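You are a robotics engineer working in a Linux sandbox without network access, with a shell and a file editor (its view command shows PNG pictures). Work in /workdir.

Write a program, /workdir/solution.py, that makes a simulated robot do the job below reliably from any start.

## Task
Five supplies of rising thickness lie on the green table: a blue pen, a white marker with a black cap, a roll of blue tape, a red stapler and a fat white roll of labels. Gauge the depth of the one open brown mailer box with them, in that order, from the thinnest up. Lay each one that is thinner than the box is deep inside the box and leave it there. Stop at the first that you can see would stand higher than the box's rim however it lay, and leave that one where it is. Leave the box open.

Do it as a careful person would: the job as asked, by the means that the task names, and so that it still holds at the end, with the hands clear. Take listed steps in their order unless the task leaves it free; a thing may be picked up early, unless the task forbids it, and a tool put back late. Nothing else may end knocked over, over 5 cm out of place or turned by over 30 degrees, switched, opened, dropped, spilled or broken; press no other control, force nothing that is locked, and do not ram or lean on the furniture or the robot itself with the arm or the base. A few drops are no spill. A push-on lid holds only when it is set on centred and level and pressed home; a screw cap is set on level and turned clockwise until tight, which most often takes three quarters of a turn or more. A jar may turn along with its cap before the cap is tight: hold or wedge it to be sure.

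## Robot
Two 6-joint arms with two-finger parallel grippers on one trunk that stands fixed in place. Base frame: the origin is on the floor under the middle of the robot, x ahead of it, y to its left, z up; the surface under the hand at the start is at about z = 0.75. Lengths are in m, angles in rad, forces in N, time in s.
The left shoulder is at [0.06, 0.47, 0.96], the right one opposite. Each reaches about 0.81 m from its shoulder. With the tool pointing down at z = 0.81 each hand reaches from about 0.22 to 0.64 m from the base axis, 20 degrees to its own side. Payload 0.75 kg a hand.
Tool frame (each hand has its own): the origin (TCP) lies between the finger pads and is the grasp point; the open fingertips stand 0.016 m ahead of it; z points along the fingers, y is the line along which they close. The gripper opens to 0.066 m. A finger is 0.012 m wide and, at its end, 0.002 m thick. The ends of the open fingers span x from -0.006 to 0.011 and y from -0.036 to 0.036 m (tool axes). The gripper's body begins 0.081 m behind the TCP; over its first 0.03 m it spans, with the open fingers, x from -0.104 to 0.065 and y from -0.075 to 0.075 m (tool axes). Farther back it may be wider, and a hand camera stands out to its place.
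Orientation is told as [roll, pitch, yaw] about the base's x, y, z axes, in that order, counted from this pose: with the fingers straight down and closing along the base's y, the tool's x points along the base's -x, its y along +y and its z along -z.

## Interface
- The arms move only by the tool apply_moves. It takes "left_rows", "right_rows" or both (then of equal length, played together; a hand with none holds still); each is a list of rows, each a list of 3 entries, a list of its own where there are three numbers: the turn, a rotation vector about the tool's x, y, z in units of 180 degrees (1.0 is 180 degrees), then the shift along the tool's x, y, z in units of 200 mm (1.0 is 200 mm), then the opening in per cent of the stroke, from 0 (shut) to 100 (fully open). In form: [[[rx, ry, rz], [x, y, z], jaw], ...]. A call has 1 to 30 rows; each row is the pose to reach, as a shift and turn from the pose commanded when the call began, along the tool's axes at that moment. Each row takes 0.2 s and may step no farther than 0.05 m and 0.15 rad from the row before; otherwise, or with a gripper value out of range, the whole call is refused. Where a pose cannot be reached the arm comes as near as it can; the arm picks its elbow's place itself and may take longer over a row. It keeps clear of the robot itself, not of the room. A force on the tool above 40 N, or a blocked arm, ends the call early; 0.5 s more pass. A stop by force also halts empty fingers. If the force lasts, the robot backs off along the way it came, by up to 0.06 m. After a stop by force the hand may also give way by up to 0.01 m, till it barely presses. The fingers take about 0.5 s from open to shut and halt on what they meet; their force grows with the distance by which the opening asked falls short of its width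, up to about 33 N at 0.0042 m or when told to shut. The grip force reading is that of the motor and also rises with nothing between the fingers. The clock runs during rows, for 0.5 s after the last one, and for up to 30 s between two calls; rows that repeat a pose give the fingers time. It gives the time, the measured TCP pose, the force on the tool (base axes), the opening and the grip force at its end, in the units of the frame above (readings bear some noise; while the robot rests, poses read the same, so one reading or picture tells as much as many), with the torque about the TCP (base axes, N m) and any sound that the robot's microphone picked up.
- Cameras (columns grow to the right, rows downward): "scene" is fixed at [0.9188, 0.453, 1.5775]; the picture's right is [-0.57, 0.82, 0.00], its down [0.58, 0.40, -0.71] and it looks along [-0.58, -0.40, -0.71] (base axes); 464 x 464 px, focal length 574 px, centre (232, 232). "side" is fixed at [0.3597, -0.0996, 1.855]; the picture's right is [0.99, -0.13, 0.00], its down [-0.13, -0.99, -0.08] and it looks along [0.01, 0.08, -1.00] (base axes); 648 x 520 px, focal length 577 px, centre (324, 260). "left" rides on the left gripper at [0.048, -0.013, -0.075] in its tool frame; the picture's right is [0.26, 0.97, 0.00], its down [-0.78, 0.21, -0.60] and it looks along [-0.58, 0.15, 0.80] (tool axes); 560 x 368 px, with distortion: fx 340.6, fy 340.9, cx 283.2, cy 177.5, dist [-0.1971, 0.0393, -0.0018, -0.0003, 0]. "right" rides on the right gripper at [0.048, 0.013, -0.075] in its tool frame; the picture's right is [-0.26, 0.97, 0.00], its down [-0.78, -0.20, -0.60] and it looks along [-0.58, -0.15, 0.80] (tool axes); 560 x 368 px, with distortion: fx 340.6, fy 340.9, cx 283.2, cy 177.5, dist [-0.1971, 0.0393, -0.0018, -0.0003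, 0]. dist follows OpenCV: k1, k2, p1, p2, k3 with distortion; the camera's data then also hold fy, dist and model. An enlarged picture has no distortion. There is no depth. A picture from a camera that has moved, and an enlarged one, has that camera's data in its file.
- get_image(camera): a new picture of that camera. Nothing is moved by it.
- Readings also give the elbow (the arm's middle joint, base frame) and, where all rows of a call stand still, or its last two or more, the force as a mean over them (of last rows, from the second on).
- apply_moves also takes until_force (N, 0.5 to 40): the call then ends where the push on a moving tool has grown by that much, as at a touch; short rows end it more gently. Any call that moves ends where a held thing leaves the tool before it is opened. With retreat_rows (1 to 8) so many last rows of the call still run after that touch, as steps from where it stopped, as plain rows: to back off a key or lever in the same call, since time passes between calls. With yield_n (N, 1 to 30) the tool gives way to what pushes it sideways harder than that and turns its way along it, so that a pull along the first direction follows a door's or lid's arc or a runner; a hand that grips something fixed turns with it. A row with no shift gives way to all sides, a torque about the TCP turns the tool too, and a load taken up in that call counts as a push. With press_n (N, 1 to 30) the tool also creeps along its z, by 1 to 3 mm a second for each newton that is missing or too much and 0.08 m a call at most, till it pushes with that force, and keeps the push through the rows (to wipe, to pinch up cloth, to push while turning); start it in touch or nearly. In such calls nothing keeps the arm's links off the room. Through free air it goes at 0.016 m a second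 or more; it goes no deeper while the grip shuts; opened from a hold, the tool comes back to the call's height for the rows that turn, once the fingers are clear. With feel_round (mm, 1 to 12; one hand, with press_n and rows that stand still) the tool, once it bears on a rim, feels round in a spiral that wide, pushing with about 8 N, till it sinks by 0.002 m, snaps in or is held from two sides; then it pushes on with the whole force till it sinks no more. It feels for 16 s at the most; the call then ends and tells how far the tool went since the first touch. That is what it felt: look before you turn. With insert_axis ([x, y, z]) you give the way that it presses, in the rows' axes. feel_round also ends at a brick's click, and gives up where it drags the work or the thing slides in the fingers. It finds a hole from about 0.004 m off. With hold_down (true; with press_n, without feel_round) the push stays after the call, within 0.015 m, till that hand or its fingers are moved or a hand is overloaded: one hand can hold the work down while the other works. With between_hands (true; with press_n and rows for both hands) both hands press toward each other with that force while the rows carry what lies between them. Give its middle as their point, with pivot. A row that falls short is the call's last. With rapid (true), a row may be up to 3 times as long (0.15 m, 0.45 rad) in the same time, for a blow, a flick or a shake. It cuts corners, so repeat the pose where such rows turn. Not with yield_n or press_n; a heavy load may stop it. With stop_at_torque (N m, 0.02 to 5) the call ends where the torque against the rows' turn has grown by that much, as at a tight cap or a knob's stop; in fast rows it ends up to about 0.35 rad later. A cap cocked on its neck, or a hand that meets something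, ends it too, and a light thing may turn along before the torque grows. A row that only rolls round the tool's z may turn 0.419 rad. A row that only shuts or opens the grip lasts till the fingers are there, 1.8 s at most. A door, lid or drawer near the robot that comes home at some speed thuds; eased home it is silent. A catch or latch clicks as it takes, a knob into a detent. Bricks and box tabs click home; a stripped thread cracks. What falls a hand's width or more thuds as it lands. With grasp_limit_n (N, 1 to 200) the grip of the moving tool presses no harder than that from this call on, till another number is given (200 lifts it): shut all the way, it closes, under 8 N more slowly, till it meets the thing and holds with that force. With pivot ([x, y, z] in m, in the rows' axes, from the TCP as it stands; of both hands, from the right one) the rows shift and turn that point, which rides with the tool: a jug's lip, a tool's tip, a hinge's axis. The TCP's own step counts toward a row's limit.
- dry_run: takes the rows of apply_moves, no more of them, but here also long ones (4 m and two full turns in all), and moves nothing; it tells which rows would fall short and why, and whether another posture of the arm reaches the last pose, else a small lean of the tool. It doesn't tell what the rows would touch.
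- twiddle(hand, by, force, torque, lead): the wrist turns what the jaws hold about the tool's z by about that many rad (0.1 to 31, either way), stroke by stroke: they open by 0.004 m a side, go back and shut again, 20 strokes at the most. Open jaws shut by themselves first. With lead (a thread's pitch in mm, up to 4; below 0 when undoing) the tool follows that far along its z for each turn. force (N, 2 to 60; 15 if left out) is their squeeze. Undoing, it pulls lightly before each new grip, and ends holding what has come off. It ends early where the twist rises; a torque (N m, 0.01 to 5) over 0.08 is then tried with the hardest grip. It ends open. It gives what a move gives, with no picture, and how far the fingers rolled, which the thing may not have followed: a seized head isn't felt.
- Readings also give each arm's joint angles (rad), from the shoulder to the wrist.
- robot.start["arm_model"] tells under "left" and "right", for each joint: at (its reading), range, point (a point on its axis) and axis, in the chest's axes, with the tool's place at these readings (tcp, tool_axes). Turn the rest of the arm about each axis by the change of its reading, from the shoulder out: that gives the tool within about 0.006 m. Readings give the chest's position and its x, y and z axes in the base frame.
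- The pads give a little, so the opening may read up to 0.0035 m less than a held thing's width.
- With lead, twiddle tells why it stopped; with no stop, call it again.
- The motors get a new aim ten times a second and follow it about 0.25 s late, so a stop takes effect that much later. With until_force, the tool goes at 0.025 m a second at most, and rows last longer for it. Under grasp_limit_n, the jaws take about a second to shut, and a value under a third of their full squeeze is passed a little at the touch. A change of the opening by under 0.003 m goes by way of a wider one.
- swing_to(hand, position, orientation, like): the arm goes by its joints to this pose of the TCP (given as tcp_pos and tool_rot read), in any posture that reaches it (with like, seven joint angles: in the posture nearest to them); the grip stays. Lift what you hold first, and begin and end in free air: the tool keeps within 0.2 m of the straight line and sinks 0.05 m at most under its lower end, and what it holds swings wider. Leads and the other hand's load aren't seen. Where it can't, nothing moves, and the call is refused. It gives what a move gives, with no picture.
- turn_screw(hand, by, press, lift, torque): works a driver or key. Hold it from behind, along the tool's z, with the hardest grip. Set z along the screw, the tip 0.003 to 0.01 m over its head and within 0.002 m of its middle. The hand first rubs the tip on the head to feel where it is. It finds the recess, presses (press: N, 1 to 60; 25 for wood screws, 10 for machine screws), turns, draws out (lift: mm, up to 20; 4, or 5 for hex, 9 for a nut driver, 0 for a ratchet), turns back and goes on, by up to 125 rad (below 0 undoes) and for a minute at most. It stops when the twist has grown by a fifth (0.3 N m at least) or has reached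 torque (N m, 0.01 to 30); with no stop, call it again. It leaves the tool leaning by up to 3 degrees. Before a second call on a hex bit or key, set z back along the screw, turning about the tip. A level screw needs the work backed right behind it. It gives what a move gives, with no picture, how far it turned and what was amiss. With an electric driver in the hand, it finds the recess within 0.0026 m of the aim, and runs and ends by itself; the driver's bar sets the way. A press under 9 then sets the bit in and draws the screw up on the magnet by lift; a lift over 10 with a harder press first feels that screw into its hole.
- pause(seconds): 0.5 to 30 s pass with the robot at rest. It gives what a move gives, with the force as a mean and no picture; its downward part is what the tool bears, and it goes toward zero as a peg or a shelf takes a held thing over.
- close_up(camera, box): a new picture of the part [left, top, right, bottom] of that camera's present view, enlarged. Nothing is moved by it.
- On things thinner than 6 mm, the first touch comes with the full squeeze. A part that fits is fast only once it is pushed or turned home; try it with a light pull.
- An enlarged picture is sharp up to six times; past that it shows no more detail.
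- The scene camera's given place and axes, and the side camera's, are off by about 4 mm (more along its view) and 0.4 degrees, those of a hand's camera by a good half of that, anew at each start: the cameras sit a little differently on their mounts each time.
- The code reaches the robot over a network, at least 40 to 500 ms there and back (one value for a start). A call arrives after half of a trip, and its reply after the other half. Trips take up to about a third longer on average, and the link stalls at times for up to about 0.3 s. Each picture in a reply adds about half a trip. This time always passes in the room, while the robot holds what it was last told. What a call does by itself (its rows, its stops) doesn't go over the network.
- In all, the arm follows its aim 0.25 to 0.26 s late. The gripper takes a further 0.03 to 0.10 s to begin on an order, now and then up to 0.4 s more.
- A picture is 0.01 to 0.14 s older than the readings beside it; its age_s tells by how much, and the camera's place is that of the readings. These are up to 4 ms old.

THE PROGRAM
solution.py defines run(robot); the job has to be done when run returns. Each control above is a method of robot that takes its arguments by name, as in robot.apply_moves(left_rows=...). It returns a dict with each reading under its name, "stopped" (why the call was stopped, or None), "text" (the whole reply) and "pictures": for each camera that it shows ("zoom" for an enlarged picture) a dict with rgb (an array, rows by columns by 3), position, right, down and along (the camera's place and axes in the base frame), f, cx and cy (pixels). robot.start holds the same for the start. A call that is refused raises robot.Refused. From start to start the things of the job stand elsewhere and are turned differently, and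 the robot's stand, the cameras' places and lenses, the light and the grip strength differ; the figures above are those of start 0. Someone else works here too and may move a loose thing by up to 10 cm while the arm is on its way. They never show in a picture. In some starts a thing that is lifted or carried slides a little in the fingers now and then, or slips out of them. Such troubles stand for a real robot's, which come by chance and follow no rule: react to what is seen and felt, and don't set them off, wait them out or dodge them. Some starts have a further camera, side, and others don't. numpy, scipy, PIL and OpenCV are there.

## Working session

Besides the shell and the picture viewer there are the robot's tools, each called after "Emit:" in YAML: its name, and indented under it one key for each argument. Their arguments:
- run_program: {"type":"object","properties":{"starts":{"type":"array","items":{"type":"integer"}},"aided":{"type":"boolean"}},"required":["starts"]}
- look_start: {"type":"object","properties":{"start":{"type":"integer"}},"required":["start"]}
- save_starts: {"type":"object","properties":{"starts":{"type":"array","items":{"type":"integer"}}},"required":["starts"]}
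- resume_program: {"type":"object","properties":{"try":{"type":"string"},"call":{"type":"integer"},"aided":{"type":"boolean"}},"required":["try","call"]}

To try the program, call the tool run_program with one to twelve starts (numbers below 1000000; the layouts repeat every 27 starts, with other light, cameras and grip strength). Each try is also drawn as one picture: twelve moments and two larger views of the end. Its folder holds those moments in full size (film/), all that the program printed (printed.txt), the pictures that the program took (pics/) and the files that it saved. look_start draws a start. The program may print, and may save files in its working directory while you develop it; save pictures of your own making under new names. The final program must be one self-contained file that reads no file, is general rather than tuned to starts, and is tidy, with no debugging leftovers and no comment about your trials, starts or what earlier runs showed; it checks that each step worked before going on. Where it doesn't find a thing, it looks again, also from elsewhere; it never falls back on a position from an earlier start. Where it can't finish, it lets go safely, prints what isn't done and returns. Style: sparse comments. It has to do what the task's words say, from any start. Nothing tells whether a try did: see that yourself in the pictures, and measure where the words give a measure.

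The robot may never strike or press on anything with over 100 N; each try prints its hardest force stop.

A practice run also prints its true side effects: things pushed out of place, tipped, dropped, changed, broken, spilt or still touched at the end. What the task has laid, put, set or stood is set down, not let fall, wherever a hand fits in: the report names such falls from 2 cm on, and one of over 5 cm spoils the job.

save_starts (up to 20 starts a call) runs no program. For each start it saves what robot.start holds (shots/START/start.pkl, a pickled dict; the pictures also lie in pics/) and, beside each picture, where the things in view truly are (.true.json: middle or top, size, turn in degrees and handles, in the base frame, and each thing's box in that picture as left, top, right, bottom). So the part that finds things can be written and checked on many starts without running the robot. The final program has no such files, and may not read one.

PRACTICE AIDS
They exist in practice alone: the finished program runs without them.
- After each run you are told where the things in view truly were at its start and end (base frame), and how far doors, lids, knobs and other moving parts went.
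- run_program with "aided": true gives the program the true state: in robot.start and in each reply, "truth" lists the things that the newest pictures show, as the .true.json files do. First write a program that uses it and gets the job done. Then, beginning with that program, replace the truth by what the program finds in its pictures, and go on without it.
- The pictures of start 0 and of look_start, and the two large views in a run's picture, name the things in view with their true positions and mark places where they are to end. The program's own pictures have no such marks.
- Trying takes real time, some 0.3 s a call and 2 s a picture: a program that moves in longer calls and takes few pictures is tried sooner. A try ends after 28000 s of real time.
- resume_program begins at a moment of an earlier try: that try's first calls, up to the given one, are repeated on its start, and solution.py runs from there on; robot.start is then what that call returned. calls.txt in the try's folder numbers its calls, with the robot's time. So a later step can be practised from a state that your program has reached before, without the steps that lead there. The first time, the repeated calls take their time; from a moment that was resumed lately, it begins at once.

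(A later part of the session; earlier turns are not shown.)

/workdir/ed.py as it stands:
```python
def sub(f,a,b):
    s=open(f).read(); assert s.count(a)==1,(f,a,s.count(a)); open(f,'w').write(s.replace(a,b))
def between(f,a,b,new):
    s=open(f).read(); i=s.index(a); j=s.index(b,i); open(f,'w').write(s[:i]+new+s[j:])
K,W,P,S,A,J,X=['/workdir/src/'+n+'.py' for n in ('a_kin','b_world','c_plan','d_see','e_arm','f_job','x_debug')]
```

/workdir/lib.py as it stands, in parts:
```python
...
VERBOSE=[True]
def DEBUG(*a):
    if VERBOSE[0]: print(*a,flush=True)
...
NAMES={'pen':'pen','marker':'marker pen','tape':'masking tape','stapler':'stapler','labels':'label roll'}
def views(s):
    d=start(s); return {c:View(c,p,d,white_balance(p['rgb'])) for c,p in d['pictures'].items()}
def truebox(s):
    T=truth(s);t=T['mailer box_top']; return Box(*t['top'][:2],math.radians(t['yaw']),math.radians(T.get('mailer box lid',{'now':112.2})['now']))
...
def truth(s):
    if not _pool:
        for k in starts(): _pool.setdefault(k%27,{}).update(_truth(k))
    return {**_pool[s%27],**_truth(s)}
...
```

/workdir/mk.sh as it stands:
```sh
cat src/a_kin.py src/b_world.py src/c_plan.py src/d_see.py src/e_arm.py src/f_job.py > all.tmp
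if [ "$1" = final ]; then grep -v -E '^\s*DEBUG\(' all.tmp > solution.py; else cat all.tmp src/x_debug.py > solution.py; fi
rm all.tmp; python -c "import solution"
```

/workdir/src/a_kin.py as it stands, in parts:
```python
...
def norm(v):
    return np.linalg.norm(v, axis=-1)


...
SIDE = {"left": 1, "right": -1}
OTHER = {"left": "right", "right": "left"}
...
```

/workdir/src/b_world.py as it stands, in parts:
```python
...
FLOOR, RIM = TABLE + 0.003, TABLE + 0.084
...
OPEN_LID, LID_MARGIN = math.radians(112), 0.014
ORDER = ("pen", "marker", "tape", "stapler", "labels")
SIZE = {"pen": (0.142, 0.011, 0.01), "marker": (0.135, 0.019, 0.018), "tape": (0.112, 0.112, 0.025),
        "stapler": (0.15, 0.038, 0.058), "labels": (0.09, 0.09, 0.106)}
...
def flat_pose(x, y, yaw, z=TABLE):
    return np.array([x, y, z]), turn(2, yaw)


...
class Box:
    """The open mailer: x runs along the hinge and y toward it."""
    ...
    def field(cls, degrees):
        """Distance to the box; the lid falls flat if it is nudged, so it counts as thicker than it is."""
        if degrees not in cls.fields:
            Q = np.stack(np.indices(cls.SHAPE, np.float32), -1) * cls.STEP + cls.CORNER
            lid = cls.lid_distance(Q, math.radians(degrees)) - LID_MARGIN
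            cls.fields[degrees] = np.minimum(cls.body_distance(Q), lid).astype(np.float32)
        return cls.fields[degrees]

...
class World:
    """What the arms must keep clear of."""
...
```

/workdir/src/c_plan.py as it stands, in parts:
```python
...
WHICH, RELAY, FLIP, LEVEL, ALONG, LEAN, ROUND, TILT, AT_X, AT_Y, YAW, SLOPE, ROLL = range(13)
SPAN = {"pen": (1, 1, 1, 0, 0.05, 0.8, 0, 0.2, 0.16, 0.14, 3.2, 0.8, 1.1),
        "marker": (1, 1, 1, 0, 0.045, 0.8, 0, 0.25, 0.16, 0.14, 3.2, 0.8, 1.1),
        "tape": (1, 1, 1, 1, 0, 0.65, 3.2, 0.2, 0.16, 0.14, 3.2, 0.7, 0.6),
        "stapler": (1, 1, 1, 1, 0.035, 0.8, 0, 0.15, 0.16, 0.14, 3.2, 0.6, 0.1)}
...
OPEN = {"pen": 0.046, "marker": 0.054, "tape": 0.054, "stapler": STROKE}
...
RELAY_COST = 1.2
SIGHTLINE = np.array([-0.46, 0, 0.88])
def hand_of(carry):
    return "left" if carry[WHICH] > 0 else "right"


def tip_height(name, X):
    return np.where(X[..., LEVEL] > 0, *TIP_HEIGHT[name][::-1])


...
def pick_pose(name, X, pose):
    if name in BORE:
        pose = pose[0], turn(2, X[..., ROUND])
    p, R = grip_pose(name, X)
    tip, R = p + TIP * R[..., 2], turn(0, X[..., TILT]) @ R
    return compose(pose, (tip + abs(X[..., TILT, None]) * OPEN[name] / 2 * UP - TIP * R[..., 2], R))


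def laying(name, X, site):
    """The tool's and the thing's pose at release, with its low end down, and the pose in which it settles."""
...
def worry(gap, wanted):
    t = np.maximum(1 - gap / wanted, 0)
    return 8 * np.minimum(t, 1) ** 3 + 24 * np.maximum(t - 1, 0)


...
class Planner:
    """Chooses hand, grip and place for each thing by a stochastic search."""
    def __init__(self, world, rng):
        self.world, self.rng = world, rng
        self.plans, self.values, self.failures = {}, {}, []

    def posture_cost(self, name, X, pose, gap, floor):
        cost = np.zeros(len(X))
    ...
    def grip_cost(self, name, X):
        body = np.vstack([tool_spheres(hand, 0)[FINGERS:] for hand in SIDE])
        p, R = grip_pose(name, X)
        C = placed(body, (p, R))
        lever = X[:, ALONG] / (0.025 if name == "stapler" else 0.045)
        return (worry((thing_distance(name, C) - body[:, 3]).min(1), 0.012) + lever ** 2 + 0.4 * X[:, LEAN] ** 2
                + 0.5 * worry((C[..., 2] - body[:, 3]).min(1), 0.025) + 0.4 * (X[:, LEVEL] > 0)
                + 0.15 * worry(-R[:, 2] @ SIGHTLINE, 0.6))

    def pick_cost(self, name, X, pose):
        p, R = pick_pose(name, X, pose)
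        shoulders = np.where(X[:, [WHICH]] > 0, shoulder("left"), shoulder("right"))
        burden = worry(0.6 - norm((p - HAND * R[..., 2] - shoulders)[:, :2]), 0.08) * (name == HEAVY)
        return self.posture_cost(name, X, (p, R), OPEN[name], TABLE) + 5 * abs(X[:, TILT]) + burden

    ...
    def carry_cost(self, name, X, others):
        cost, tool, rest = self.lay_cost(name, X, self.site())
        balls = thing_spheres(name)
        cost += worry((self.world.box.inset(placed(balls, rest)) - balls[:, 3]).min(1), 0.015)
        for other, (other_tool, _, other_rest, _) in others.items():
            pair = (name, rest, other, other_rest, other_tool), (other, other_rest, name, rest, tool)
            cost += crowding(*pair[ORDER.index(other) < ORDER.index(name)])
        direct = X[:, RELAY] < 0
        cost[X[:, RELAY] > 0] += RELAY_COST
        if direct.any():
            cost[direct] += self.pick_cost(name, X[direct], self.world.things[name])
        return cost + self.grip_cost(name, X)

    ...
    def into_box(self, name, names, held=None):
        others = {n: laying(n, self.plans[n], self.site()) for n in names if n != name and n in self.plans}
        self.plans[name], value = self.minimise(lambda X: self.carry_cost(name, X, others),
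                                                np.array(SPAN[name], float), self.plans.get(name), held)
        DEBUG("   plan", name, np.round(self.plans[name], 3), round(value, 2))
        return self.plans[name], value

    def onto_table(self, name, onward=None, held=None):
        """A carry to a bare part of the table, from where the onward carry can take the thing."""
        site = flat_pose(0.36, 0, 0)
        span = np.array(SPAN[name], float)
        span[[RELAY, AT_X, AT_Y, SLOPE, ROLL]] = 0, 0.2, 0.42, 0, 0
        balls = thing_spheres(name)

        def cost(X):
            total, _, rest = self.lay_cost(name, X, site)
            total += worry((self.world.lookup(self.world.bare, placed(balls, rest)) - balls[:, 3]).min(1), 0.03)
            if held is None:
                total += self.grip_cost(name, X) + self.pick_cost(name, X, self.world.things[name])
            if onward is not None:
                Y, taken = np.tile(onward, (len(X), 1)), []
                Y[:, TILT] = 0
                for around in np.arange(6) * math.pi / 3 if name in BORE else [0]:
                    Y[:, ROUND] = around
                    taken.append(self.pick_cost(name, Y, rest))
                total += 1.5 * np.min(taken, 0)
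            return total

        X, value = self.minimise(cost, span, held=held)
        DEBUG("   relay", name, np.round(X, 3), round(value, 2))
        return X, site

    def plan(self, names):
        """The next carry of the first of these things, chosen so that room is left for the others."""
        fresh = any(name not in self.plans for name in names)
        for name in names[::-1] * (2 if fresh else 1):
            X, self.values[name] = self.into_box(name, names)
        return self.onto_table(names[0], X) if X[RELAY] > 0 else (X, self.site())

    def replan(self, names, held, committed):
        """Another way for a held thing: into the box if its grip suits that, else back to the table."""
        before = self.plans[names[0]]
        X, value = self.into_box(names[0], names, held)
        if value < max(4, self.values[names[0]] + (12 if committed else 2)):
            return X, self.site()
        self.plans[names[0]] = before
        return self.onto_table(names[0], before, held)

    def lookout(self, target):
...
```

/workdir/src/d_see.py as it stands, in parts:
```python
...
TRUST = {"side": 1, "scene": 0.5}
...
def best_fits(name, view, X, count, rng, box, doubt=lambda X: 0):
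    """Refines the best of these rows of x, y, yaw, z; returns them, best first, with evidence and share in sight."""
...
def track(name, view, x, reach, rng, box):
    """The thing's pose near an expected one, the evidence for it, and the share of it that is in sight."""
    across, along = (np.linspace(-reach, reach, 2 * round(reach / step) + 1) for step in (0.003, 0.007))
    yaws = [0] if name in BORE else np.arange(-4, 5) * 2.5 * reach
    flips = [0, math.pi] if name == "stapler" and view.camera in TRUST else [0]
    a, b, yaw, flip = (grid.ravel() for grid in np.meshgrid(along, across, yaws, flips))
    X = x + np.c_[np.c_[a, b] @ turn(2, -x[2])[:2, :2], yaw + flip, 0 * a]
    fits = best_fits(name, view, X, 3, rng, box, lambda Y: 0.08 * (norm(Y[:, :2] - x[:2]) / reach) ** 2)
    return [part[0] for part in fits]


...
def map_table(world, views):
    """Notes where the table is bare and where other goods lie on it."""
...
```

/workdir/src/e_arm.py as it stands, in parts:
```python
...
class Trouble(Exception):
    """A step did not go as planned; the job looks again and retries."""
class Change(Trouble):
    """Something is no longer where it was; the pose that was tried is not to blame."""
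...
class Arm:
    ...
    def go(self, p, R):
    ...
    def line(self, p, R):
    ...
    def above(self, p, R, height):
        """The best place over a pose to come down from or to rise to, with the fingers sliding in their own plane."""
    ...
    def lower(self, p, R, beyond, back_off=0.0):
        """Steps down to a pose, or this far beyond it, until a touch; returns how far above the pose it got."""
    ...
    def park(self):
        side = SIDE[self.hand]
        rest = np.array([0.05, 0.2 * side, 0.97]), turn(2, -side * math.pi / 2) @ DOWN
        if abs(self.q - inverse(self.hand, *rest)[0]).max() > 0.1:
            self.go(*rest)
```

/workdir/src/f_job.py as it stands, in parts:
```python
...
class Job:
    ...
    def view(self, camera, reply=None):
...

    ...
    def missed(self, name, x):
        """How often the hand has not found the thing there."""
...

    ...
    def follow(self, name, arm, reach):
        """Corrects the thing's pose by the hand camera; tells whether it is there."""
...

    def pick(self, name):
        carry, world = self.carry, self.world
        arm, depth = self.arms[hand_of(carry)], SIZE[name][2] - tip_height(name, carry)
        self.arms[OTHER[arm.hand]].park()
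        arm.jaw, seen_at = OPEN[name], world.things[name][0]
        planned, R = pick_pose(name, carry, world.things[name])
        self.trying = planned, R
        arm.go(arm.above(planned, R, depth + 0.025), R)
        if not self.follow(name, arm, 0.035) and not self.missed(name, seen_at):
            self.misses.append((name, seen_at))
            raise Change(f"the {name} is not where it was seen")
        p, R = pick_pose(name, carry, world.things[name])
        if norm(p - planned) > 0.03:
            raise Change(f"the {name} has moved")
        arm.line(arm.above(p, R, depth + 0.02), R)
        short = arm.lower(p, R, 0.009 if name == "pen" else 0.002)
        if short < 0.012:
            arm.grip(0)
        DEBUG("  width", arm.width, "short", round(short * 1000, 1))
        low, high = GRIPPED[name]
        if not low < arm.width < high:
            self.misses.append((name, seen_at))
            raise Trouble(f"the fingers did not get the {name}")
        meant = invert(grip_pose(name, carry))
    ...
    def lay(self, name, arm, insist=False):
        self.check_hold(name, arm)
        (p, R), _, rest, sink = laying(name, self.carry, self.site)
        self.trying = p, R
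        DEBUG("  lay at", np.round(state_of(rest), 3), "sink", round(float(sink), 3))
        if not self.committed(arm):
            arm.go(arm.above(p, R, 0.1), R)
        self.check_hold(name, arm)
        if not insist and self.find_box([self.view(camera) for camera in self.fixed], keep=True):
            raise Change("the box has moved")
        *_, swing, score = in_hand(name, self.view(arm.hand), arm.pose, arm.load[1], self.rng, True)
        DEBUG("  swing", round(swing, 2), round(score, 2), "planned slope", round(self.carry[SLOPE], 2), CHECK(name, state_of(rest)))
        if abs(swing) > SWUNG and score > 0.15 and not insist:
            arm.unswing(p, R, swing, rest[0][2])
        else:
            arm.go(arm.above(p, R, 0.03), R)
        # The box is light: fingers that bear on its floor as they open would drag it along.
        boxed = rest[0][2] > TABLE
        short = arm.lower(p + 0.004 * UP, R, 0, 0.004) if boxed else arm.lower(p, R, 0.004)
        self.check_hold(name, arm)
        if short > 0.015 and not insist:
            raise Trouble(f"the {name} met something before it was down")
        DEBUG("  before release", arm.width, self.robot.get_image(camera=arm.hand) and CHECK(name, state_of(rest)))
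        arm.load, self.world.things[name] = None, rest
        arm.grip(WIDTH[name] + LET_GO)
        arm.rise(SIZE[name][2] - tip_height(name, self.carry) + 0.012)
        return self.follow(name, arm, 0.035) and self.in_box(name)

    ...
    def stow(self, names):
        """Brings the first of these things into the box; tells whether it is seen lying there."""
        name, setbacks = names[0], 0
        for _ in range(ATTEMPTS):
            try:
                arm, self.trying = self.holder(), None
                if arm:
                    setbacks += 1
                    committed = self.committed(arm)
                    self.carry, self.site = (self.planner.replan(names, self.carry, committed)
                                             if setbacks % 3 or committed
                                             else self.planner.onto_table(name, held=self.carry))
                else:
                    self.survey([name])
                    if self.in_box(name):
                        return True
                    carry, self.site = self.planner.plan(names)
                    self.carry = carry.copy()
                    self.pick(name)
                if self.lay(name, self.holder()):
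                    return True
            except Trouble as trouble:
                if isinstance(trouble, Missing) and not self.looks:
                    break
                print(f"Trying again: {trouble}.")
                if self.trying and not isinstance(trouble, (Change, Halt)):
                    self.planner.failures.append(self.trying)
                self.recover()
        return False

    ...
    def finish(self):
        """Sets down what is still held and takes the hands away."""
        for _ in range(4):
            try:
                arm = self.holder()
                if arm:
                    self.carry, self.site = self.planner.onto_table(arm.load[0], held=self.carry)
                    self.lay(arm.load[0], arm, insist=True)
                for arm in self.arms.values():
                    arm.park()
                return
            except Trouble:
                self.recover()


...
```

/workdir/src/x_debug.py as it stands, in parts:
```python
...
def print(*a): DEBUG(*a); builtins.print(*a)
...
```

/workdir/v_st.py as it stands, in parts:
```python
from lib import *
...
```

View /workdir/v/c2.png

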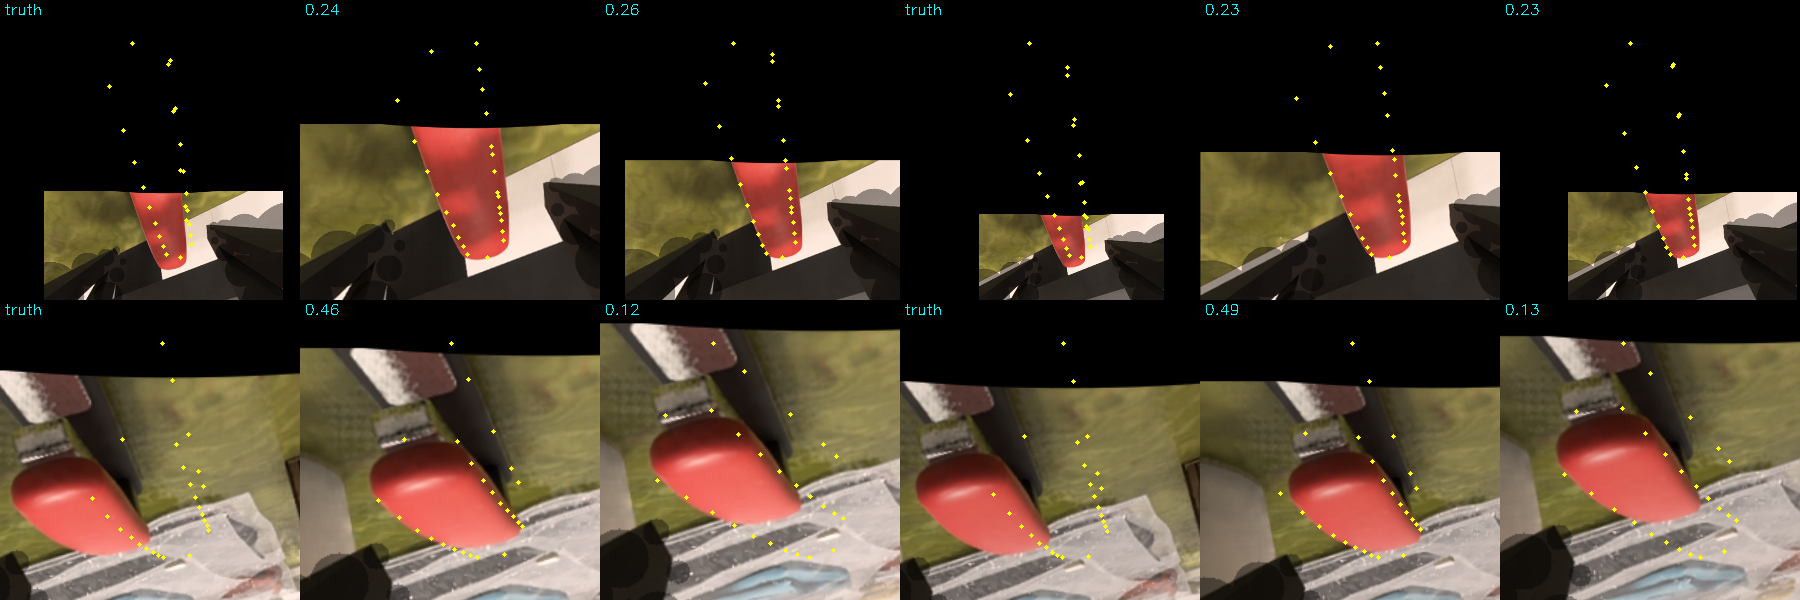

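```bash
cd /workdir && cat > p3.py <<'EOF'
from ed import *
sub(S,'''    flips = [0, math.pi] if name == "stapler" and view.camera in TRUST else [0]
''','''    flips = [0, math.pi] if name == "stapler" else [0]
''')
sub(S,'''    fits = best_fits(name, view, X, 3, rng, box, lambda Y: 0.08 * (norm(Y[:, :2] - x[:2]) / reach) ** 2)
    return [part[0] for part in fits]
''','''
    def doubt(Y):
        turned_round = (np.cos(Y[:, 2] - x[2]) < 0) * (view.camera in SIDE)
        return 0.08 * (norm(Y[:, :2] - x[:2]) / reach) ** 2 + 0.03 * turned_round

    return [part[0] for part in best_fits(name, view, X, 2 + len(flips), rng, box, doubt)]
''')
sub(P,'''def tip_height(name, X):''','''def turn_round(carry):
    """Rewrites a carry for a thing that lies end for end to how it was thought to."""
    carry[[FLIP, ALONG, LEAN, TILT, SLOPE, ROLL]] *= -1
    carry[YAW] += math.pi


def tip_height(name, X):''')
sub(P,'0.15 * worry(-R[:, 2] @ SIGHTLINE, 0.6)','0.4 * worry(-R[:, 2] @ SIGHTLINE, 0.6)')
sub(P,'''        self.plans, self.values, self.failures = {}, {}, []
''','''        self.plans, self.values, self.failures = {}, {}, []
        self.relays, self.detours = dict.fromkeys(SPAN, 0), np.zeros(2)
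''')
sub(P,'''        cost[X[:, RELAY] > 0] += RELAY_COST
''','''        cost += (X[:, RELAY] > 0) * (RELAY_COST * 2 ** self.relays[name] + np.where(X[:, WHICH] > 0, *self.detours))
''')
sub(P,'''        DEBUG("   relay", name, np.round(X, 3), round(value, 2))
        return X, site
''','''        DEBUG("   relay", name, np.round(X, 3), round(value, 2))
        return (X, site), value
''')
between(P,'''        return self.onto_table(names[0], X) if X[RELAY] > 0''','''    def replan(''','''        options, value = [], self.values[name]
        while True:
            k, relay = int(X[WHICH] <= 0), X[RELAY] > 0
            step, detour = self.onto_table(name, X) if relay else ((X, self.site()), 0)
            surprise = detour - self.detours[k] * relay
            options.append((value + surprise, X, step))
            if surprise < 1.5 or len(options) == 4:
                break
            self.detours[k] = detour
            X, value = self.into_box(name, names)
        self.detours[:] = 0
        self.values[name], self.plans[name], step = min(options, key=lambda option: option[0])
        return step

''')
sub(P,'''        return self.onto_table(names[0], before, held)
''','''        return self.onto_table(names[0], before, held)[0]
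''')
sub(J,'''else self.planner.onto_table(name, held=self.carry))''','''else self.planner.onto_table(name, held=self.carry)[0])''')
sub(J,'''self.planner.onto_table(arm.load[0], held=self.carry)
''','''self.planner.onto_table(arm.load[0], held=self.carry)[0]
''')
sub(W,'''math.radians(degrees)) - LID_MARGIN
''','''math.radians(degrees)) - LID_MARGIN * (degrees < 160)
''')
between(J,'''    def pick(self, name):''','''        short = arm.lower(p, R, 0.009''','''    def approach(self, name, arm, height):
        """Hovers over the thing, aiming anew until the hand camera finds it there; returns the pose to grip it in."""
        carry, things = self.carry, self.world.things
        seen_at, bearable = things[name][0], self.planner.pick_cost(name, carry[None], things[name])[0] + 3
        p, R = pick_pose(name, carry, things[name])
        for _ in range(3):
            self.trying, heading = (p, R), things[name][1][:, 0]
            arm.go(arm.above(p, R, height), R)
            if not self.follow(name, arm, 0.035) and not self.missed(name, seen_at):
                self.misses.append((name, seen_at))
                raise Change(f"the {name} is not where it was seen")
            if things[name][1][:, 0] @ heading < 0:
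                turn_round(carry)
            p, R = pick_pose(name, carry, things[name])
            if norm(p - self.trying[0]) < 0.022:
                return p, R
            if self.planner.pick_cost(name, carry[None], things[name])[0] > bearable:
                break
        raise Trouble(f"the {name} cannot be gripped as planned")

    def pick(self, name):
        carry, seen_at = self.carry, self.world.things[name][0]
        arm, depth = self.arms[hand_of(carry)], SIZE[name][2] - tip_height(name, carry)
        self.arms[OTHER[arm.hand]].park()
        arm.jaw = OPEN[name]
        p, R = self.approach(name, arm, depth + 0.025)
        arm.line(arm.above(p, R, depth + 0.02), R)
''')
sub(J,'''        arm.load, self.world.things[name] = None, rest
''','''        arm.load, self.world.things[name] = None, rest
        self.planner.relays[name] += not boxed
''')
sub(J,"(p, R), _, rest, sink = laying(name, self.carry, self.site)","(p, R), _, rest, _ = laying(name, self.carry, self.site)")
sub(J,'"sink", round(float(sink), 3))','"sink", round(float(laying(name, self.carry, self.site)[3]), 3))')
EOF
python p3.py && sh mk.sh && cat > t_flip.py <<'EOF'
from lib import *
rng=np.random.default_rng(1); X=rng.uniform(-1,1,13)*np.array(SPAN['stapler']); pose=flat_pose(.3,.1,.4); site=flat_pose(.6,0,1,FLOOR)
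a=pick_pose('stapler',X,pose); la=laying('stapler',X,site); turn_round(X); b=pick_pose('stapler',X,flat_pose(.3,.1,.4+math.pi)); lb=laying('stapler',X,site)
print(abs(a[0]-b[0]).max(),abs(a[1]-b[1]).max(),abs(la[0][0]-lb[0][0]).max(),abs(la[0][1]-lb[0][1]).max())
VERBOSE[0]=True
s=9; W=World(); W.box=truebox(s); W.box=Box(*W.box.state[:3],math.radians(175)); T=truth(s)
for n in ORDER:
    if NAMES[n] in T: W.things[n]=flat_pose(*T[NAMES[n]]['centre'][:2],math.radians(T[NAMES[n]]['yaw']))
W.things['pen']=flat_pose(.67,-.11,-.2,FLOOR); W.things['marker']=flat_pose(.615,.046,2.3,FLOOR)
V=views(s); map_table(W,[V['side'],V['scene']]); P=Planner(W,rng)
for names in (['tape','stapler'],['stapler']):
    X,site=P.plan(names); print('->',X,site[0]); W.things[names[0]]=laying(names[0],X,site)[2]
EOF
python t_flip.py; python v_st.py 022_start3:214 022_start3:219 022_start3:235 022_start3:260
```

```text
1.3877787807814457e-17 1.1102230246251565e-16 1.1102230246251565e-16 1.1102230246251565e-16
   plan stapler [ 0.175  0.14   0.688  0.854 -0.006  0.489  0.    -0.052  0.094  0.038  0.795  0.359 -0.1  ] 4.91
   plan tape [-0.308  0.767 -0.313  0.559  0.    -0.358  3.879  0.062 -0.055  0.088 -1.472 -0.123  0.488] 5.74
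   plan stapler [ 0.175  1.     0.688  0.854 -0.006  0.489  0.    -0.052  0.094  0.038  0.795  0.359 -0.1  ] 4.91
   plan tape [-0.308  1.    -0.313  0.559  0.    -0.358  3.879  0.062 -0.055  0.088 -1.472 -0.123  0.488] 5.74
   relay tape [ 0.595  0.     0.905 -0.231  0.    -0.65   2.258  0.    -0.066  0.207 -1.351  0.     0.   ] 28.75
   plan tape [ 0.591 -0.722 -0.844  0.464  0.    -0.098 -2.2   -0.195  0.071  0.063  3.863 -0.7   -0.015] 10.98
-> [ 0.591 -0.722 -0.844  0.464  0.    -0.098 -2.2   -0.195  0.071  0.063  3.863 -0.7   -0.015] [ 0.685 -0.004  0.753]
   plan stapler [ 0.241  0.015  0.119  0.751 -0.007  0.533  0.     0.117  0.092  0.036  0.924  0.34  -0.1  ] 5.39
   relay stapler [-0.795  0.     0.591  0.143  0.012  0.8    0.    -0.024 -0.119  0.199 -1.889  0.     0.   ] 29.2
   plan stapler [-0.377 -0.1    0.373  0.454  0.012  0.413  0.     0.08  -0.082  0.041  1.962  0.52   0.057] 11.07
-> [-0.377 -0.1    0.373  0.454  0.012  0.413  0.     0.08  -0.082  0.041  1.962  0.52   0.057] [ 0.685 -0.004  0.753]
022_start3:214 0 [-12.   9. 357.   5.] 0.26 0.52 eye [ 0.363 -0.243  0.902] [-0.754  0.35  -0.556]
022_start3:214 3.141592653589793 [ -5.  13. 358.   8.] 0.26 0.48 eye [ 0.363 -0.243  0.902] [-0.754  0.35  -0.556]
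022_start3:219 0 [ -5.  14. 357.   8.] 0.23 0.44 eye [ 0.357 -0.243  0.9  ] [-0.789  0.357 -0.499]
022_start3:219 3.141592653589793 [ -8.  14. 355.   6.] 0.23 0.45 eye [ 0.357 -0.243  0.9  ] [-0.789  0.357 -0.499]
022_start3:235 0 [ -3. -34.  -3.  -8.] 0.48 0.96 eye [ 0.216 -0.184  0.866] [ 0.885 -0.435 -0.163]
022_start3:235 3.141592653589793 [ -2. -35. 357.  -8.] 0.49 0.96 eye [ 0.216 -0.184  0.866] [ 0.885 -0.435 -0.163]
022_start3:260 0 [-15. -28.  -3.  -6.] 0.5 0.93 eye [ 0.217 -0.187  0.869] [ 0.885 -0.436 -0.164]
022_start3:260 3.141592653589793 [-14. -29. 357.  -7.] 0.51 0.93 eye [ 0.217 -0.187  0.869] [ 0.885 -0.436 -0.164]
```

Emit:
run_program:
  starts: [30,36,52,44,47,53,3,9]
  aided: true

```text
start 30: the program ran to its end; ended at 586 s after 235 calls; force stops 2, the hardest at 40 N; side effects: none; picture: runs/023_start30/film.png
truly, at the start (base frame, m): pen middle [0.329, 0.115, 0.755], turned -45.0 degrees; mailer box top [0.67, -0.006, 0.753], turned 89.0 degrees; marker pen middle [0.408, -0.096, 0.759], turned 179.0 degrees; masking tape middle [0.37, 0.3, 0.762], turned 114.0 degrees; stapler middle [0.304, -0.224, 0.766], turned -15.0 degrees; mailer box lid middle [0.463, -0.001, 0.97], turned to 112.2 degrees (shut 0.0, open 112.0); front flap middle [0.395, 0.0, 1.148], turned to 90.0 degrees (shut 0.0, open 90.0); dust flap middle [0.491, -0.169, 0.981], turned to 0.0 degrees (shut 0.0, open 60.0); stapler arm middle [0.305, -0.224, 0.791], turned to -0.0 degrees (shut 0.0, open 9.0); dust flap middle [0.498, 0.165, 0.981], turned to 0.0 degrees (shut 0.0, open 60.0); label roll middle [0.37, -0.369, 0.803], turned -90.0 degrees
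truly, at the end (base frame, m): pen middle [0.599, -0.052, 0.757], turned 45.0 degrees; mailer box top [0.67, -0.006, 0.753], turned 89.0 degrees; marker pen middle [0.674, 0.078, 0.761], turned 152.0 degrees; masking tape middle [0.648, 0.051, 0.776], turned -41.0 degrees; stapler middle [0.677, -0.039, 0.769], turned 52.0 degrees; label roll middle [0.37, -0.369, 0.803], turned -90.0 degrees; front flap middle [0.389, 0.001, 1.146], turned to 90.1 degrees (shut 0.0, open 90.0); dust flap middle [0.488, -0.165, 0.98], turned to -6.4 degrees (shut 0.0, open 60.0); dust flap middle [0.496, 0.166, 0.981], turned to 0.7 degrees (shut 0.0, open 60.0); mailer box lid middle [0.46, -0.001, 0.97], turned to 113.1 degrees (shut 0.0, open 112.0)
truly, parts that move: mailer box lid turns from 0 (shut) to 112 (open) degrees: 112.2 at the start, 112.2 to 113.1 on the way, 113.1 at the end; front flap turns from 0 (shut) to 90 (open) degrees: 90 at the start, 0 to 90.1 on the way, 90.1 at the end; dust flap turns from 0 (shut) to 60 (open) degrees: 0 at the start, 0 to 0 on the way, 0 at the end; stapler arm turns from 0 (shut) to 9 (open) degrees: -0 at the start, -0 to -0 on the way, -0 at the end; dust flap turns from 0 (shut) to 60 (open) degrees: 0 at the start, 0 to 0.1 on the way, 0.1 at the end; front flap turns from 0 (shut) to 90 (open) degrees: 90 at the start, 90 to 90 on the way, 90 at the end; front flap turns from 0 (shut) to 90 (open) degrees: 0 at the start, 0 to 0 on the way, 0 at the end; dust flap turns from 0 (shut) to 60 (open) degrees: -0.6 at the start, -6.7 to -0.6 on the way, -6.7 at the end
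The box is 81 mm deep: it takes the pen, marker, tape, stapler.
Done.

start 36: the program ran to its end; ended at 1545 s after 514 calls; force stops 4, the hardest at 40 N; side effects: stapler tipped; picture: runs/023_start36/film.png
truly, at the start (base frame, m): pen middle [0.313, 0.076, 0.755], turned 15.0 degrees; mailer box top [0.684, -0.009, 0.753], turned 97.0 degrees; marker pen middle [0.406, -0.085, 0.759], turned 168.0 degrees; masking tape middle [0.297, 0.353, 0.762], turned -91.0 degrees; stapler middle [0.247, -0.288, 0.766], turned -47.0 degrees; front flap middle [0.402, -0.042, 1.145], turned to 87.7 degrees (shut 0.0, open 90.0); mailer box lid middle [0.474, -0.034, 0.969], turned to 114.0 degrees (shut 0.0, open 112.0); dust flap middle [0.486, 0.136, 0.98], turned to 0.5 degrees (shut 0.0, open 60.0); dust flap middle [0.525, -0.196, 0.98], turned to 0.2 degrees (shut 0.0, open 60.0); stapler arm middle [0.248, -0.289, 0.791], turned to -0.0 degrees (shut 0.0, open 9.0); label roll middle [0.353, -0.45, 0.803], turned -90.0 degrees
truly, at the end (base frame, m): pen middle [0.639, 0.069, 0.758], turned -60.0 degrees; mailer box top [0.685, -0.01, 0.753], turned 97.0 degrees; marker pen middle [0.623, 0.034, 0.762], turned 126.0 degrees; masking tape middle [0.608, 0.024, 0.779], turned 113.0 degrees; stapler middle [0.726, 0.041, 0.827], turned -60.0 degrees; front flap middle [0.376, -0.046, 1.132], turned to 87.4 degrees (shut 0.0, open 90.0); dust flap middle [0.474, 0.131, 0.977], turned to -3.9 degrees (shut 0.0, open 60.0); label roll middle [0.353, -0.45, 0.803], turned -90.0 degrees
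truly, parts that move: front flap turns from 0 (shut) to 90 (open) degrees: 87.7 at the start, 0 to 87.7 on the way, 87.4 at the end; mailer box lid turns from 0 (shut) to 112 (open) degrees: 114 at the start, 114 to 119.1 on the way, 119.1 at the end; dust flap turns from 0 (shut) to 60 (open) degrees: 0.5 at the start, 0.5 to 1.4 on the way, 1.4 at the end; dust flap turns from 0 (shut) to 60 (open) degrees: 0.2 at the start, 0.2 to 1.1 on the way, 1.1 at the end; stapler arm turns from 0 (shut) to 9 (open) degrees: -0 at the start, -0 to 0.4 on the way, -0 at the end; dust flap turns from 0 (shut) to 60 (open) degrees: 1.1 at the start, -6.9 to 2.3 on the way, -3.9 at the end; front flap turns from 0 (shut) to 90 (open) degrees: 87.1 at the start, 87.1 to 87.2 on the way, 87.2 at the end; front flap turns from 0 (shut) to 90 (open) degrees: 0 at the start, 0 to 0 on the way, 0 at the end
The box is 79 mm deep: it takes the pen, marker, tape, stapler.
Trying again: the tape met something before it was down.
Trying again: the tape met something before it was down.
Trying again: the left arm halted (stopped in row 18 (left hand): the held thing left the tool; the commanded pose is now the measured one).
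Trying again: the left arm halted (stopped in row 6 (left hand): the force on the tool passed its limit at 40 N (the readings are from after the stop); the commanded pose is now the measured one).
Trying again: not found: stapler.
Not done: not in the box: stapler

start 52: the program ran to its end; ended at 675 s after 307 calls; force stops 0; side effects: marker was dropped, not set down; picture: runs/023_start52/film.png
truly, at the start (base frame, m): pen middle [0.352, 0.035, 0.755], turned -11.0 degrees; mailer box top [0.633, -0.034, 0.753], turned 101.0 degrees; marker pen middle [0.23, -0.057, 0.759], turned -79.0 degrees; masking tape middle [0.398, 0.296, 0.762], turned 122.0 degrees; stapler middle [0.326, -0.363, 0.766], turned 31.0 degrees; front flap middle [0.363, -0.087, 1.148], turned to 90.0 degrees (shut 0.0, open 90.0); dust flap middle [0.429, 0.097, 0.981], turned to 0.0 degrees (shut 0.0, open 60.0); mailer box lid middle [0.429, -0.074, 0.97], turned to 112.2 degrees (shut 0.0, open 112.0); dust flap middle [0.493, -0.232, 0.981], turned to 0.0 degrees (shut 0.0, open 60.0); stapler arm middle [0.327, -0.362, 0.791], turned to -0.0 degrees (shut 0.0, open 9.0)
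truly, at the end (base frame, m): pen middle [0.571, 0.006, 0.758], turned -65.0 degrees; mailer box top [0.633, -0.034, 0.753], turned 101.0 degrees; marker pen middle [0.672, 0.05, 0.762], turned 114.0 degrees; masking tape middle [0.691, -0.099, 0.765], turned -48.0 degrees; stapler middle [0.613, 0.031, 0.769], turned 113.0 degrees; front flap middle [0.361, -0.087, 1.148], turned to 90.0 degrees (shut 0.0, open 90.0); dust flap middle [0.428, 0.097, 0.981], turned to 0.1 degrees (shut 0.0, open 60.0); mailer box lid middle [0.429, -0.074, 0.97], turned to 112.4 degrees (shut 0.0, open 112.0); label roll middle [0.32, -0.488, 0.803], turned -90.0 degrees
truly, parts that move: front flap turns from 0 (shut) to 90 (open) degrees: 90 at the start, 0 to 90 on the way, 90 at the end; dust flap turns from 0 (shut) to 60 (open) degrees: 0 at the start, 0 to 0.1 on the way, 0.1 at the end; mailer box lid turns from 0 (shut) to 112 (open) degrees: 112.2 at the start, 112.2 to 112.4 on the way, 112.4 at the end; dust flap turns from 0 (shut) to 60 (open) degrees: 0 at the start, 0 to 0.1 on the way, 0.1 at the end; stapler arm turns from 0 (shut) to 9 (open) degrees: -0 at the start, -0 to 0.4 on the way, -0 at the end; dust flap turns from 0 (shut) to 60 (open) degrees: 0 at the start, 0 to 0.1 on the way, 0.1 at the end; front flap turns from 0 (shut) to 90 (open) degrees: 90 at the start, 90 to 90 on the way, 90 at the end; front flap turns from 0 (shut) to 90 (open) degrees: 0 at the start, 0 to 0 on the way, 0 at the end
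The box is 79 mm deep: it takes the pen, marker, tape, stapler.
Trying again: the fingers did not get the marker.
Done.

start 44: the program ran to its end; ended at 577 s after 225 calls; force stops 0; side effects: pen was dropped, not set down; picture: runs/023_start44/film.png
truly, at the start (base frame, m): pen middle [0.383, 0.106, 0.755], turned -101.0 degrees; mailer box top [0.647, 0.041, 0.753], turned 91.0 degrees; marker pen middle [0.225, -0.128, 0.759], turned -115.0 degrees; masking tape middle [0.341, 0.32, 0.762], turned -142.0 degrees; stapler middle [0.341, -0.263, 0.766], turned 124.0 degrees; front flap middle [0.379, 0.038, 1.151], turned to 88.7 degrees (shut 0.0, open 90.0); mailer box lid middle [0.442, 0.038, 0.972], turned to 111.0 degrees (shut 0.0, open 112.0); dust flap middle [0.472, 0.206, 0.981], turned to 0.5 degrees (shut 0.0, open 60.0); dust flap middle [0.477, -0.128, 0.981], turned to -0.1 degrees (shut 0.0, open 60.0); stapler arm middle [0.34, -0.262, 0.791], turned to -0.0 degrees (shut 0.0, open 9.0)
truly, at the end (base frame, m): pen middle [0.644, 0.16, 0.759], turned 8.0 degrees; mailer box top [0.647, 0.041, 0.753], turned 91.0 degrees; marker pen middle [0.631, -0.035, 0.762], turned 154.0 degrees; masking tape middle [0.591, 0.062, 0.765], turned -155.0 degrees; stapler middle [0.689, 0.067, 0.769], turned -68.0 degrees; label roll middle [0.315, -0.45, 0.803], turned -90.0 degrees; front flap middle [0.375, 0.038, 1.15], turned to 88.7 degrees (shut 0.0, open 90.0); dust flap middle [0.47, 0.207, 0.981], turned to 0.9 degrees (shut 0.0, open 60.0); mailer box lid middle [0.441, 0.038, 0.971], turned to 111.6 degrees (shut 0.0, open 112.0); dust flap middle [0.475, -0.128, 0.981], turned to 0.4 degrees (shut 0.0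, open 60.0)
truly, parts that move: front flap turns from 0 (shut) to 90 (open) degrees: 88.7 at the start, 0 to 88.7 on the way, 88.7 at the end; mailer box lid turns from 0 (shut) to 112 (open) degrees: 111 at the start, 111 to 111.6 on the way, 111.6 at the end; dust flap turns from 0 (shut) to 60 (open) degrees: 0.5 at the start, 0.5 to 0.6 on the way, 0.6 at the end; dust flap turns from 0 (shut) to 60 (open) degrees: -0.1 at the start, -0.1 to -0.1 on the way, -0.1 at the end; stapler arm turns from 0 (shut) to 9 (open) degrees: -0 at the start, -0 to 9 on the way, -0 at the end; front flap turns from 0 (shut) to 90 (open) degrees: 88.7 at the start, 88.7 to 88.7 on the way, 88.7 at the end; front flap turns from 0 (shut) to 90 (open) degrees: 0 at the start, 0 to 0 on the way, 0 at the end; dust flap turns from 0 (shut) to 60 (open) degrees: 0.5 at the start, 0.5 to 0.6 on the way, 0.6 at the end
The box is 80 mm deep: it takes the pen, marker, tape, stapler.
Trying again: the stapler met something before it was down.
Trying again: the right arm halted (stopped in row 1 (right hand): the held thing left the tool; the commanded pose is now the measured one).
Done.

start 47: the program ran to its end; ended at 517 s after 196 calls; force stops 0; side effects: mailer lid was changed; picture: runs/023_start47/film.png
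truly, at the start (base frame, m): pen middle [0.307, 0.162, 0.755], turned -68.0 degrees; mailer box top [0.65, 0.023, 0.753], turned 100.0 degrees; marker pen middle [0.243, -0.106, 0.759], turned -71.0 degrees; masking tape middle [0.368, 0.458, 0.762], turned -24.0 degrees; stapler middle [0.368, -0.229, 0.766], turned 137.0 degrees; dust flap middle [0.447, 0.156, 0.981], turned to 0.0 degrees (shut 0.0, open 60.0); mailer box lid middle [0.446, -0.015, 0.97], turned to 112.2 degrees (shut 0.0, open 112.0); front flap middle [0.379, -0.027, 1.148], turned to 90.0 degrees (shut 0.0, open 90.0); dust flap middle [0.508, -0.173, 0.981], turned to 0.0 degrees (shut 0.0, open 60.0); stapler arm middle [0.367, -0.228, 0.791], turned to -0.0 degrees (shut 0.0, open 9.0); label roll middle [0.32, -0.358, 0.803], turned -90.0 degrees; bagged navy top middle [0.617, 0.477, 0.782], turned -88.0 degrees; mailer box middle [0.649, 0.023, 0.792], turned 100.0 degrees; bagged checked shirt middle [0.672, 0.491, 0.763], turned -89.0 degrees
truly, at the end (base frame, m): pen middle [0.682, 0.124, 0.758], turned 119.0 degrees; mailer box top [0.646, 0.024, 0.753], turned 101.0 degrees; marker pen middle [0.529, 0.025, 0.762], turned -54.0 degrees; masking tape middle [0.681, 0.14, 0.774], turned -114.0 degrees; stapler middle [0.686, -0.034, 0.769], turned 34.0 degrees; front flap middle [0.165, -0.068, 0.865], turned to 90.9 degrees (shut 0.0, open 90.0); dust flap middle [0.324, 0.137, 0.878], turned to 7.8 degrees (shut 0.0, open 60.0); dust flap middle [0.388, -0.196, 0.878], turned to 0.3 degrees (shut 0.0, open 60.0); label roll middle [0.32, -0.358, 0.803], turned -90.0 degrees; mailer box lid middle [0.351, -0.032, 0.845], turned to 175.0 degrees (shut 0.0, open 112.0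)
truly, parts that move: dust flap turns from 0 (shut) to 60 (open) degrees: 0 at the start, 0 to 0.1 on the way, 0.1 at the end; mailer box lid turns from 0 (shut) to 112 (open) degrees: 112.2 at the start, 112.2 to 175 on the way, 175 at the end; front flap turns from 0 (shut) to 90 (open) degrees: 90 at the start, 0 to 90.9 on the way, 90.9 at the end; dust flap turns from 0 (shut) to 60 (open) degrees: 0 at the start, 0 to 0.1 on the way, 0.1 at the end; stapler arm turns from 0 (shut) to 9 (open) degrees: -0 at the start, -0 to -0 on the way, -0 at the end; dust flap turns from 0 (shut) to 60 (open) degrees: 0 at the start, 0 to 0.1 on the way, 0.1 at the end; front flap turns from 0 (shut) to 90 (open) degrees: 0 at the start, 0 to 0 on the way, 0 at the end; front flap turns from 0 (shut) to 90 (open) degrees: 0 at the start, 0 to 0 on the way, 0 at the end
The box is 80 mm deep: it takes the pen, marker, tape, stapler.
Trying again: the marker cannot be gripped as planned.
Trying again: the marker is not where it was seen.
Done.

start 53: the program ran to its end; ended at 477 s after 204 calls; force stops 0; side effects: none; picture: runs/023_start53/film.png
truly, at the start (base frame, m): pen middle [0.258, 0.266, 0.755], turned 157.0 degrees; mailer box top [0.55, 0.107, 0.753], turned 87.0 degrees; marker pen middle [0.302, 0.056, 0.759], turned -18.0 degrees; masking tape middle [0.276, 0.488, 0.762], turned 116.0 degrees; stapler middle [0.297, -0.16, 0.766], turned -15.0 degrees; dust flap middle [0.384, 0.283, 0.981], turned to 0.0 degrees (shut 0.0, open 60.0); mailer box lid middle [0.343, 0.118, 0.97], turned to 112.2 degrees (shut 0.0, open 112.0); front flap middle [0.275, 0.121, 1.148], turned to 90.0 degrees (shut 0.0, open 90.0); label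 roll middle [0.253, -0.35, 0.803], turned -90.0 degrees; bagged light blue top middle [0.579, -0.372, 0.798], turned -88.0 degrees; bagged rainbow top middle [0.635, -0.412, 0.815], turned -93.0 degrees; bagged grey top middle [0.579, -0.341, 0.783], turned -91.0 degrees; mailer box middle [0.549, 0.107, 0.792], turned 87.0 degrees; dust flap middle [0.366, -0.051, 0.981], turned to 0.0 degrees (shut 0.0, open 60.0); bagged black top middle [0.607, -0.334, 0.764], turned -92.0 degrees; bagged navy top middle [0.617, 0.527, 0.782], turned -88.0 degrees
truly, at the end (base frame, m): pen middle [0.622, 0.164, 0.758], turned 92.0 degrees; mailer box top [0.55, 0.107, 0.753], turned 87.0 degrees; marker pen middle [0.469, 0.135, 0.761], turned 146.0 degrees; masking tape middle [0.539, 0.179, 0.765], turned -178.0 degrees; stapler middle [0.557, 0.033, 0.769], turned -113.0 degrees; front flap middle [0.273, 0.122, 1.148], turned to 90.0 degrees (shut 0.0, open 90.0); label roll middle [0.253, -0.35, 0.803], turned -90.0 degrees; mailer box lid middle [0.342, 0.118, 0.97], turned to 112.5 degrees (shut 0.0, open 112.0); dust flap middle [0.383, 0.283, 0.981], turned to 0.2 degrees (shut 0.0, open 60.0); dust flap middle [0.365, -0.051, 0.981], turned to 0.2 degrees (shut 0.0, open 60.0)
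truly, parts that move: dust flap turns from 0 (shut) to 60 (open) degrees: 0 at the start, 0 to 0 on the way, 0 at the end; mailer box lid turns from 0 (shut) to 112 (open) degrees: 112.2 at the start, 112.2 to 112.5 on the way, 112.5 at the end; front flap turns from 0 (shut) to 90 (open) degrees: 90 at the start, 0 to 90 on the way, 90 at the end; dust flap turns from 0 (shut) to 60 (open) degrees: 0 at the start, 0 to 0.2 on the way, 0.2 at the end; stapler arm turns from 0 (shut) to 9 (open) degrees: -0 at the start, -0 to 0.1 on the way, -0 at the end; front flap turns from 0 (shut) to 90 (open) degrees: 0 at the start, 0 to 0 on the way, 0 at the end; front flap turns from 0 (shut) to 90 (open) degrees: 0 at the start, 0 to 0 on the way, 0 at the end; front flap turns from 0 (shut) to 90 (open) degrees: 0 at the start, 0 to 0 on the way, 0 at the end
The box is 80 mm deep: it takes the pen, marker, tape, stapler.
Trying again: the left arm halted (stopped in row 9 (left hand): the held thing left the tool; the commanded pose is now the measured one).
Done.

start 3: the program ran to its end; ended at 574 s after 261 calls; force stops 9, the hardest at 40 N; side effects: none; picture: runs/023_start3/film.png
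truly, at the start (base frame, m): pen middle [0.329, 0.115, 0.755], turned -45.0 degrees; mailer box top [0.67, -0.006, 0.753], turned 89.0 degrees; marker pen middle [0.408, -0.096, 0.759], turned 179.0 degrees; masking tape middle [0.37, 0.3, 0.762], turned 114.0 degrees; stapler middle [0.304, -0.224, 0.766], turned -15.0 degrees; mailer box lid middle [0.463, -0.001, 0.97], turned to 112.2 degrees (shut 0.0, open 112.0); front flap middle [0.395, 0.0, 1.148], turned to 90.0 degrees (shut 0.0, open 90.0); dust flap middle [0.491, -0.169, 0.981], turned to 0.0 degrees (shut 0.0, open 60.0); stapler arm middle [0.305, -0.224, 0.791], turned to -0.0 degrees (shut 0.0, open 9.0); dust flap middle [0.498, 0.165, 0.981], turned to 0.0 degrees (shut 0.0, open 60.0); label roll middle [0.37, -0.369, 0.803], turned -90.0 degrees; mailer box middle [0.669, -0.006, 0.792], turned 89.0 degrees
truly, at the end (base frame, m): pen middle [0.654, 0.052, 0.758], turned 15.0 degrees; mailer box top [0.663, -0.018, 0.753], turned 88.0 degrees; marker pen middle [0.619, -0.05, 0.763], turned -133.0 degrees; masking tape middle [0.672, 0.057, 0.775], turned -66.0 degrees; stapler middle [0.699, -0.046, 0.769], turned 49.0 degrees; label roll middle [0.37, -0.369, 0.803], turned -90.0 degrees; front flap middle [0.373, -0.008, 1.142], turned to 90.2 degrees (shut 0.0, open 90.0); dust flap middle [0.475, -0.175, 0.98], turned to -6.2 degrees (shut 0.0, open 60.0); mailer box lid middle [0.449, -0.01, 0.968], turned to 114.9 degrees (shut 0.0, open 112.0); dust flap middle [0.487, 0.156, 0.98], turned to 1.6 degrees (shut 0.0, open 60.0)
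truly, parts that move: mailer box lid turns from 0 (shut) to 112 (open) degrees: 112.2 at the start, 112.2 to 114.9 on the way, 114.9 at the end; front flap turns from 0 (shut) to 90 (open) degrees: 90 at the start, 0 to 90.2 on the way, 90.2 at the end; dust flap turns from 0 (shut) to 60 (open) degrees: 0 at the start, 0 to 0.1 on the way, 0.1 at the end; stapler arm turns from 0 (shut) to 9 (open) degrees: -0 at the start, -0 to 0.5 on the way, -0 at the end; dust flap turns from 0 (shut) to 60 (open) degrees: 0 at the start, 0 to 0.2 on the way, 0.2 at the end; front flap turns from 0 (shut) to 90 (open) degrees: 0 at the start, 0 to 0 on the way, 0 at the end; front flap turns from 0 (shut) to 90 (open) degrees: 90 at the start, 90 to 90 on the way, 90 at the end; mailer box lid turns from 0 (shut) to 112 (open) degrees: 112.2 at the start, 112.2 to 112.5 on the way, 112.5 at the end
The box is 80 mm deep: it takes the pen, marker, tape, stapler.
Trying again: the right arm halted (stopped in row 11 (right hand): the force on the tool passed its limit at 40 N (the readings are from after the stop); the commanded pose is now the measured one).
Done.

start 9: the program ran to its end; ended at 532 s after 218 calls; force stops 0; side effects: none; picture: runs/023_start9/film.png
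truly, at the start (base frame, m): pen middle [0.313, 0.076, 0.755], turned 15.0 degrees; mailer box top [0.685, -0.004, 0.753], turned 95.0 degrees; marker pen middle [0.406, -0.085, 0.759], turned 168.0 degrees; masking tape middle [0.297, 0.353, 0.762], turned -91.0 degrees; stapler middle [0.247, -0.288, 0.766], turned -47.0 degrees; front flap middle [0.4, -0.031, 1.144], turned to 87.2 degrees (shut 0.0, open 90.0); dust flap middle [0.489, 0.146, 0.98], turned to 0.0 degrees (shut 0.0, open 60.0); dust flap middle [0.52, -0.187, 0.98], turned to 0.2 degrees (shut 0.0, open 60.0); mailer box lid middle [0.473, -0.024, 0.968], turned to 114.4 degrees (shut 0.0, open 112.0); stapler arm middle [0.248, -0.289, 0.791], turned to -0.0 degrees (shut 0.0, open 9.0); label roll middle [0.353, -0.45, 0.803], turned -90.0 degrees
truly, at the end (base frame, m): pen middle [0.618, 0.064, 0.758], turned 122.0 degrees; mailer box top [0.67, 0.012, 0.753], turned 96.0 degrees; marker pen middle [0.604, 0.043, 0.763], turned -55.0 degrees; masking tape middle [0.613, -0.008, 0.775], turned 47.0 degrees; stapler middle [0.651, -0.109, 0.769], turned 19.0 degrees; front flap middle [0.183, -0.038, 0.866], turned to 89.9 degrees (shut 0.0, open 90.0); dust flap middle [0.359, 0.146, 0.878], turned to -3.5 degrees (shut 0.0, open 60.0); dust flap middle [0.394, -0.185, 0.878], turned to 1.0 degrees (shut 0.0, open 60.0); mailer box lid middle [0.371, -0.019, 0.845], turned to 175.0 degrees (shut 0.0, open 112.0); label roll middle [0.353, -0.45, 0.803], turned -90.0 degrees
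truly, parts that move: front flap turns from 0 (shut) to 90 (open) degrees: 87.2 at the start, 0 to 89.9 on the way, 89.9 at the end; dust flap turns from 0 (shut) to 60 (open) degrees: 0 at the start, 0 to 0.2 on the way, 0.2 at the end; dust flap turns from 0 (shut) to 60 (open) degrees: 0.2 at the start, 0.2 to 0.4 on the way, 0.4 at the end; mailer box lid turns from 0 (shut) to 112 (open) degrees: 114.4 at the start, -0 to 175 on the way, 175 at the end; stapler arm turns from 0 (shut) to 9 (open) degrees: -0 at the start, -0 to 5.2 on the way, -0 at the end; dust flap turns from 0 (shut) to 60 (open) degrees: 0 at the start, 0 to 0.2 on the way, 0.2 at the end; front flap turns from 0 (shut) to 90 (open) degrees: 87.2 at the start, 87.2 to 87.2 on the way, 87.2 at the end; front flap turns from 0 (shut) to 90 (open) degrees: 0 at the start, 0 to 0 on the way, 0 at the end
The box is 79 mm deep: it takes the pen, marker, tape, stapler.
Trying again: the stapler was gripped at the wrong place.
Done.
```

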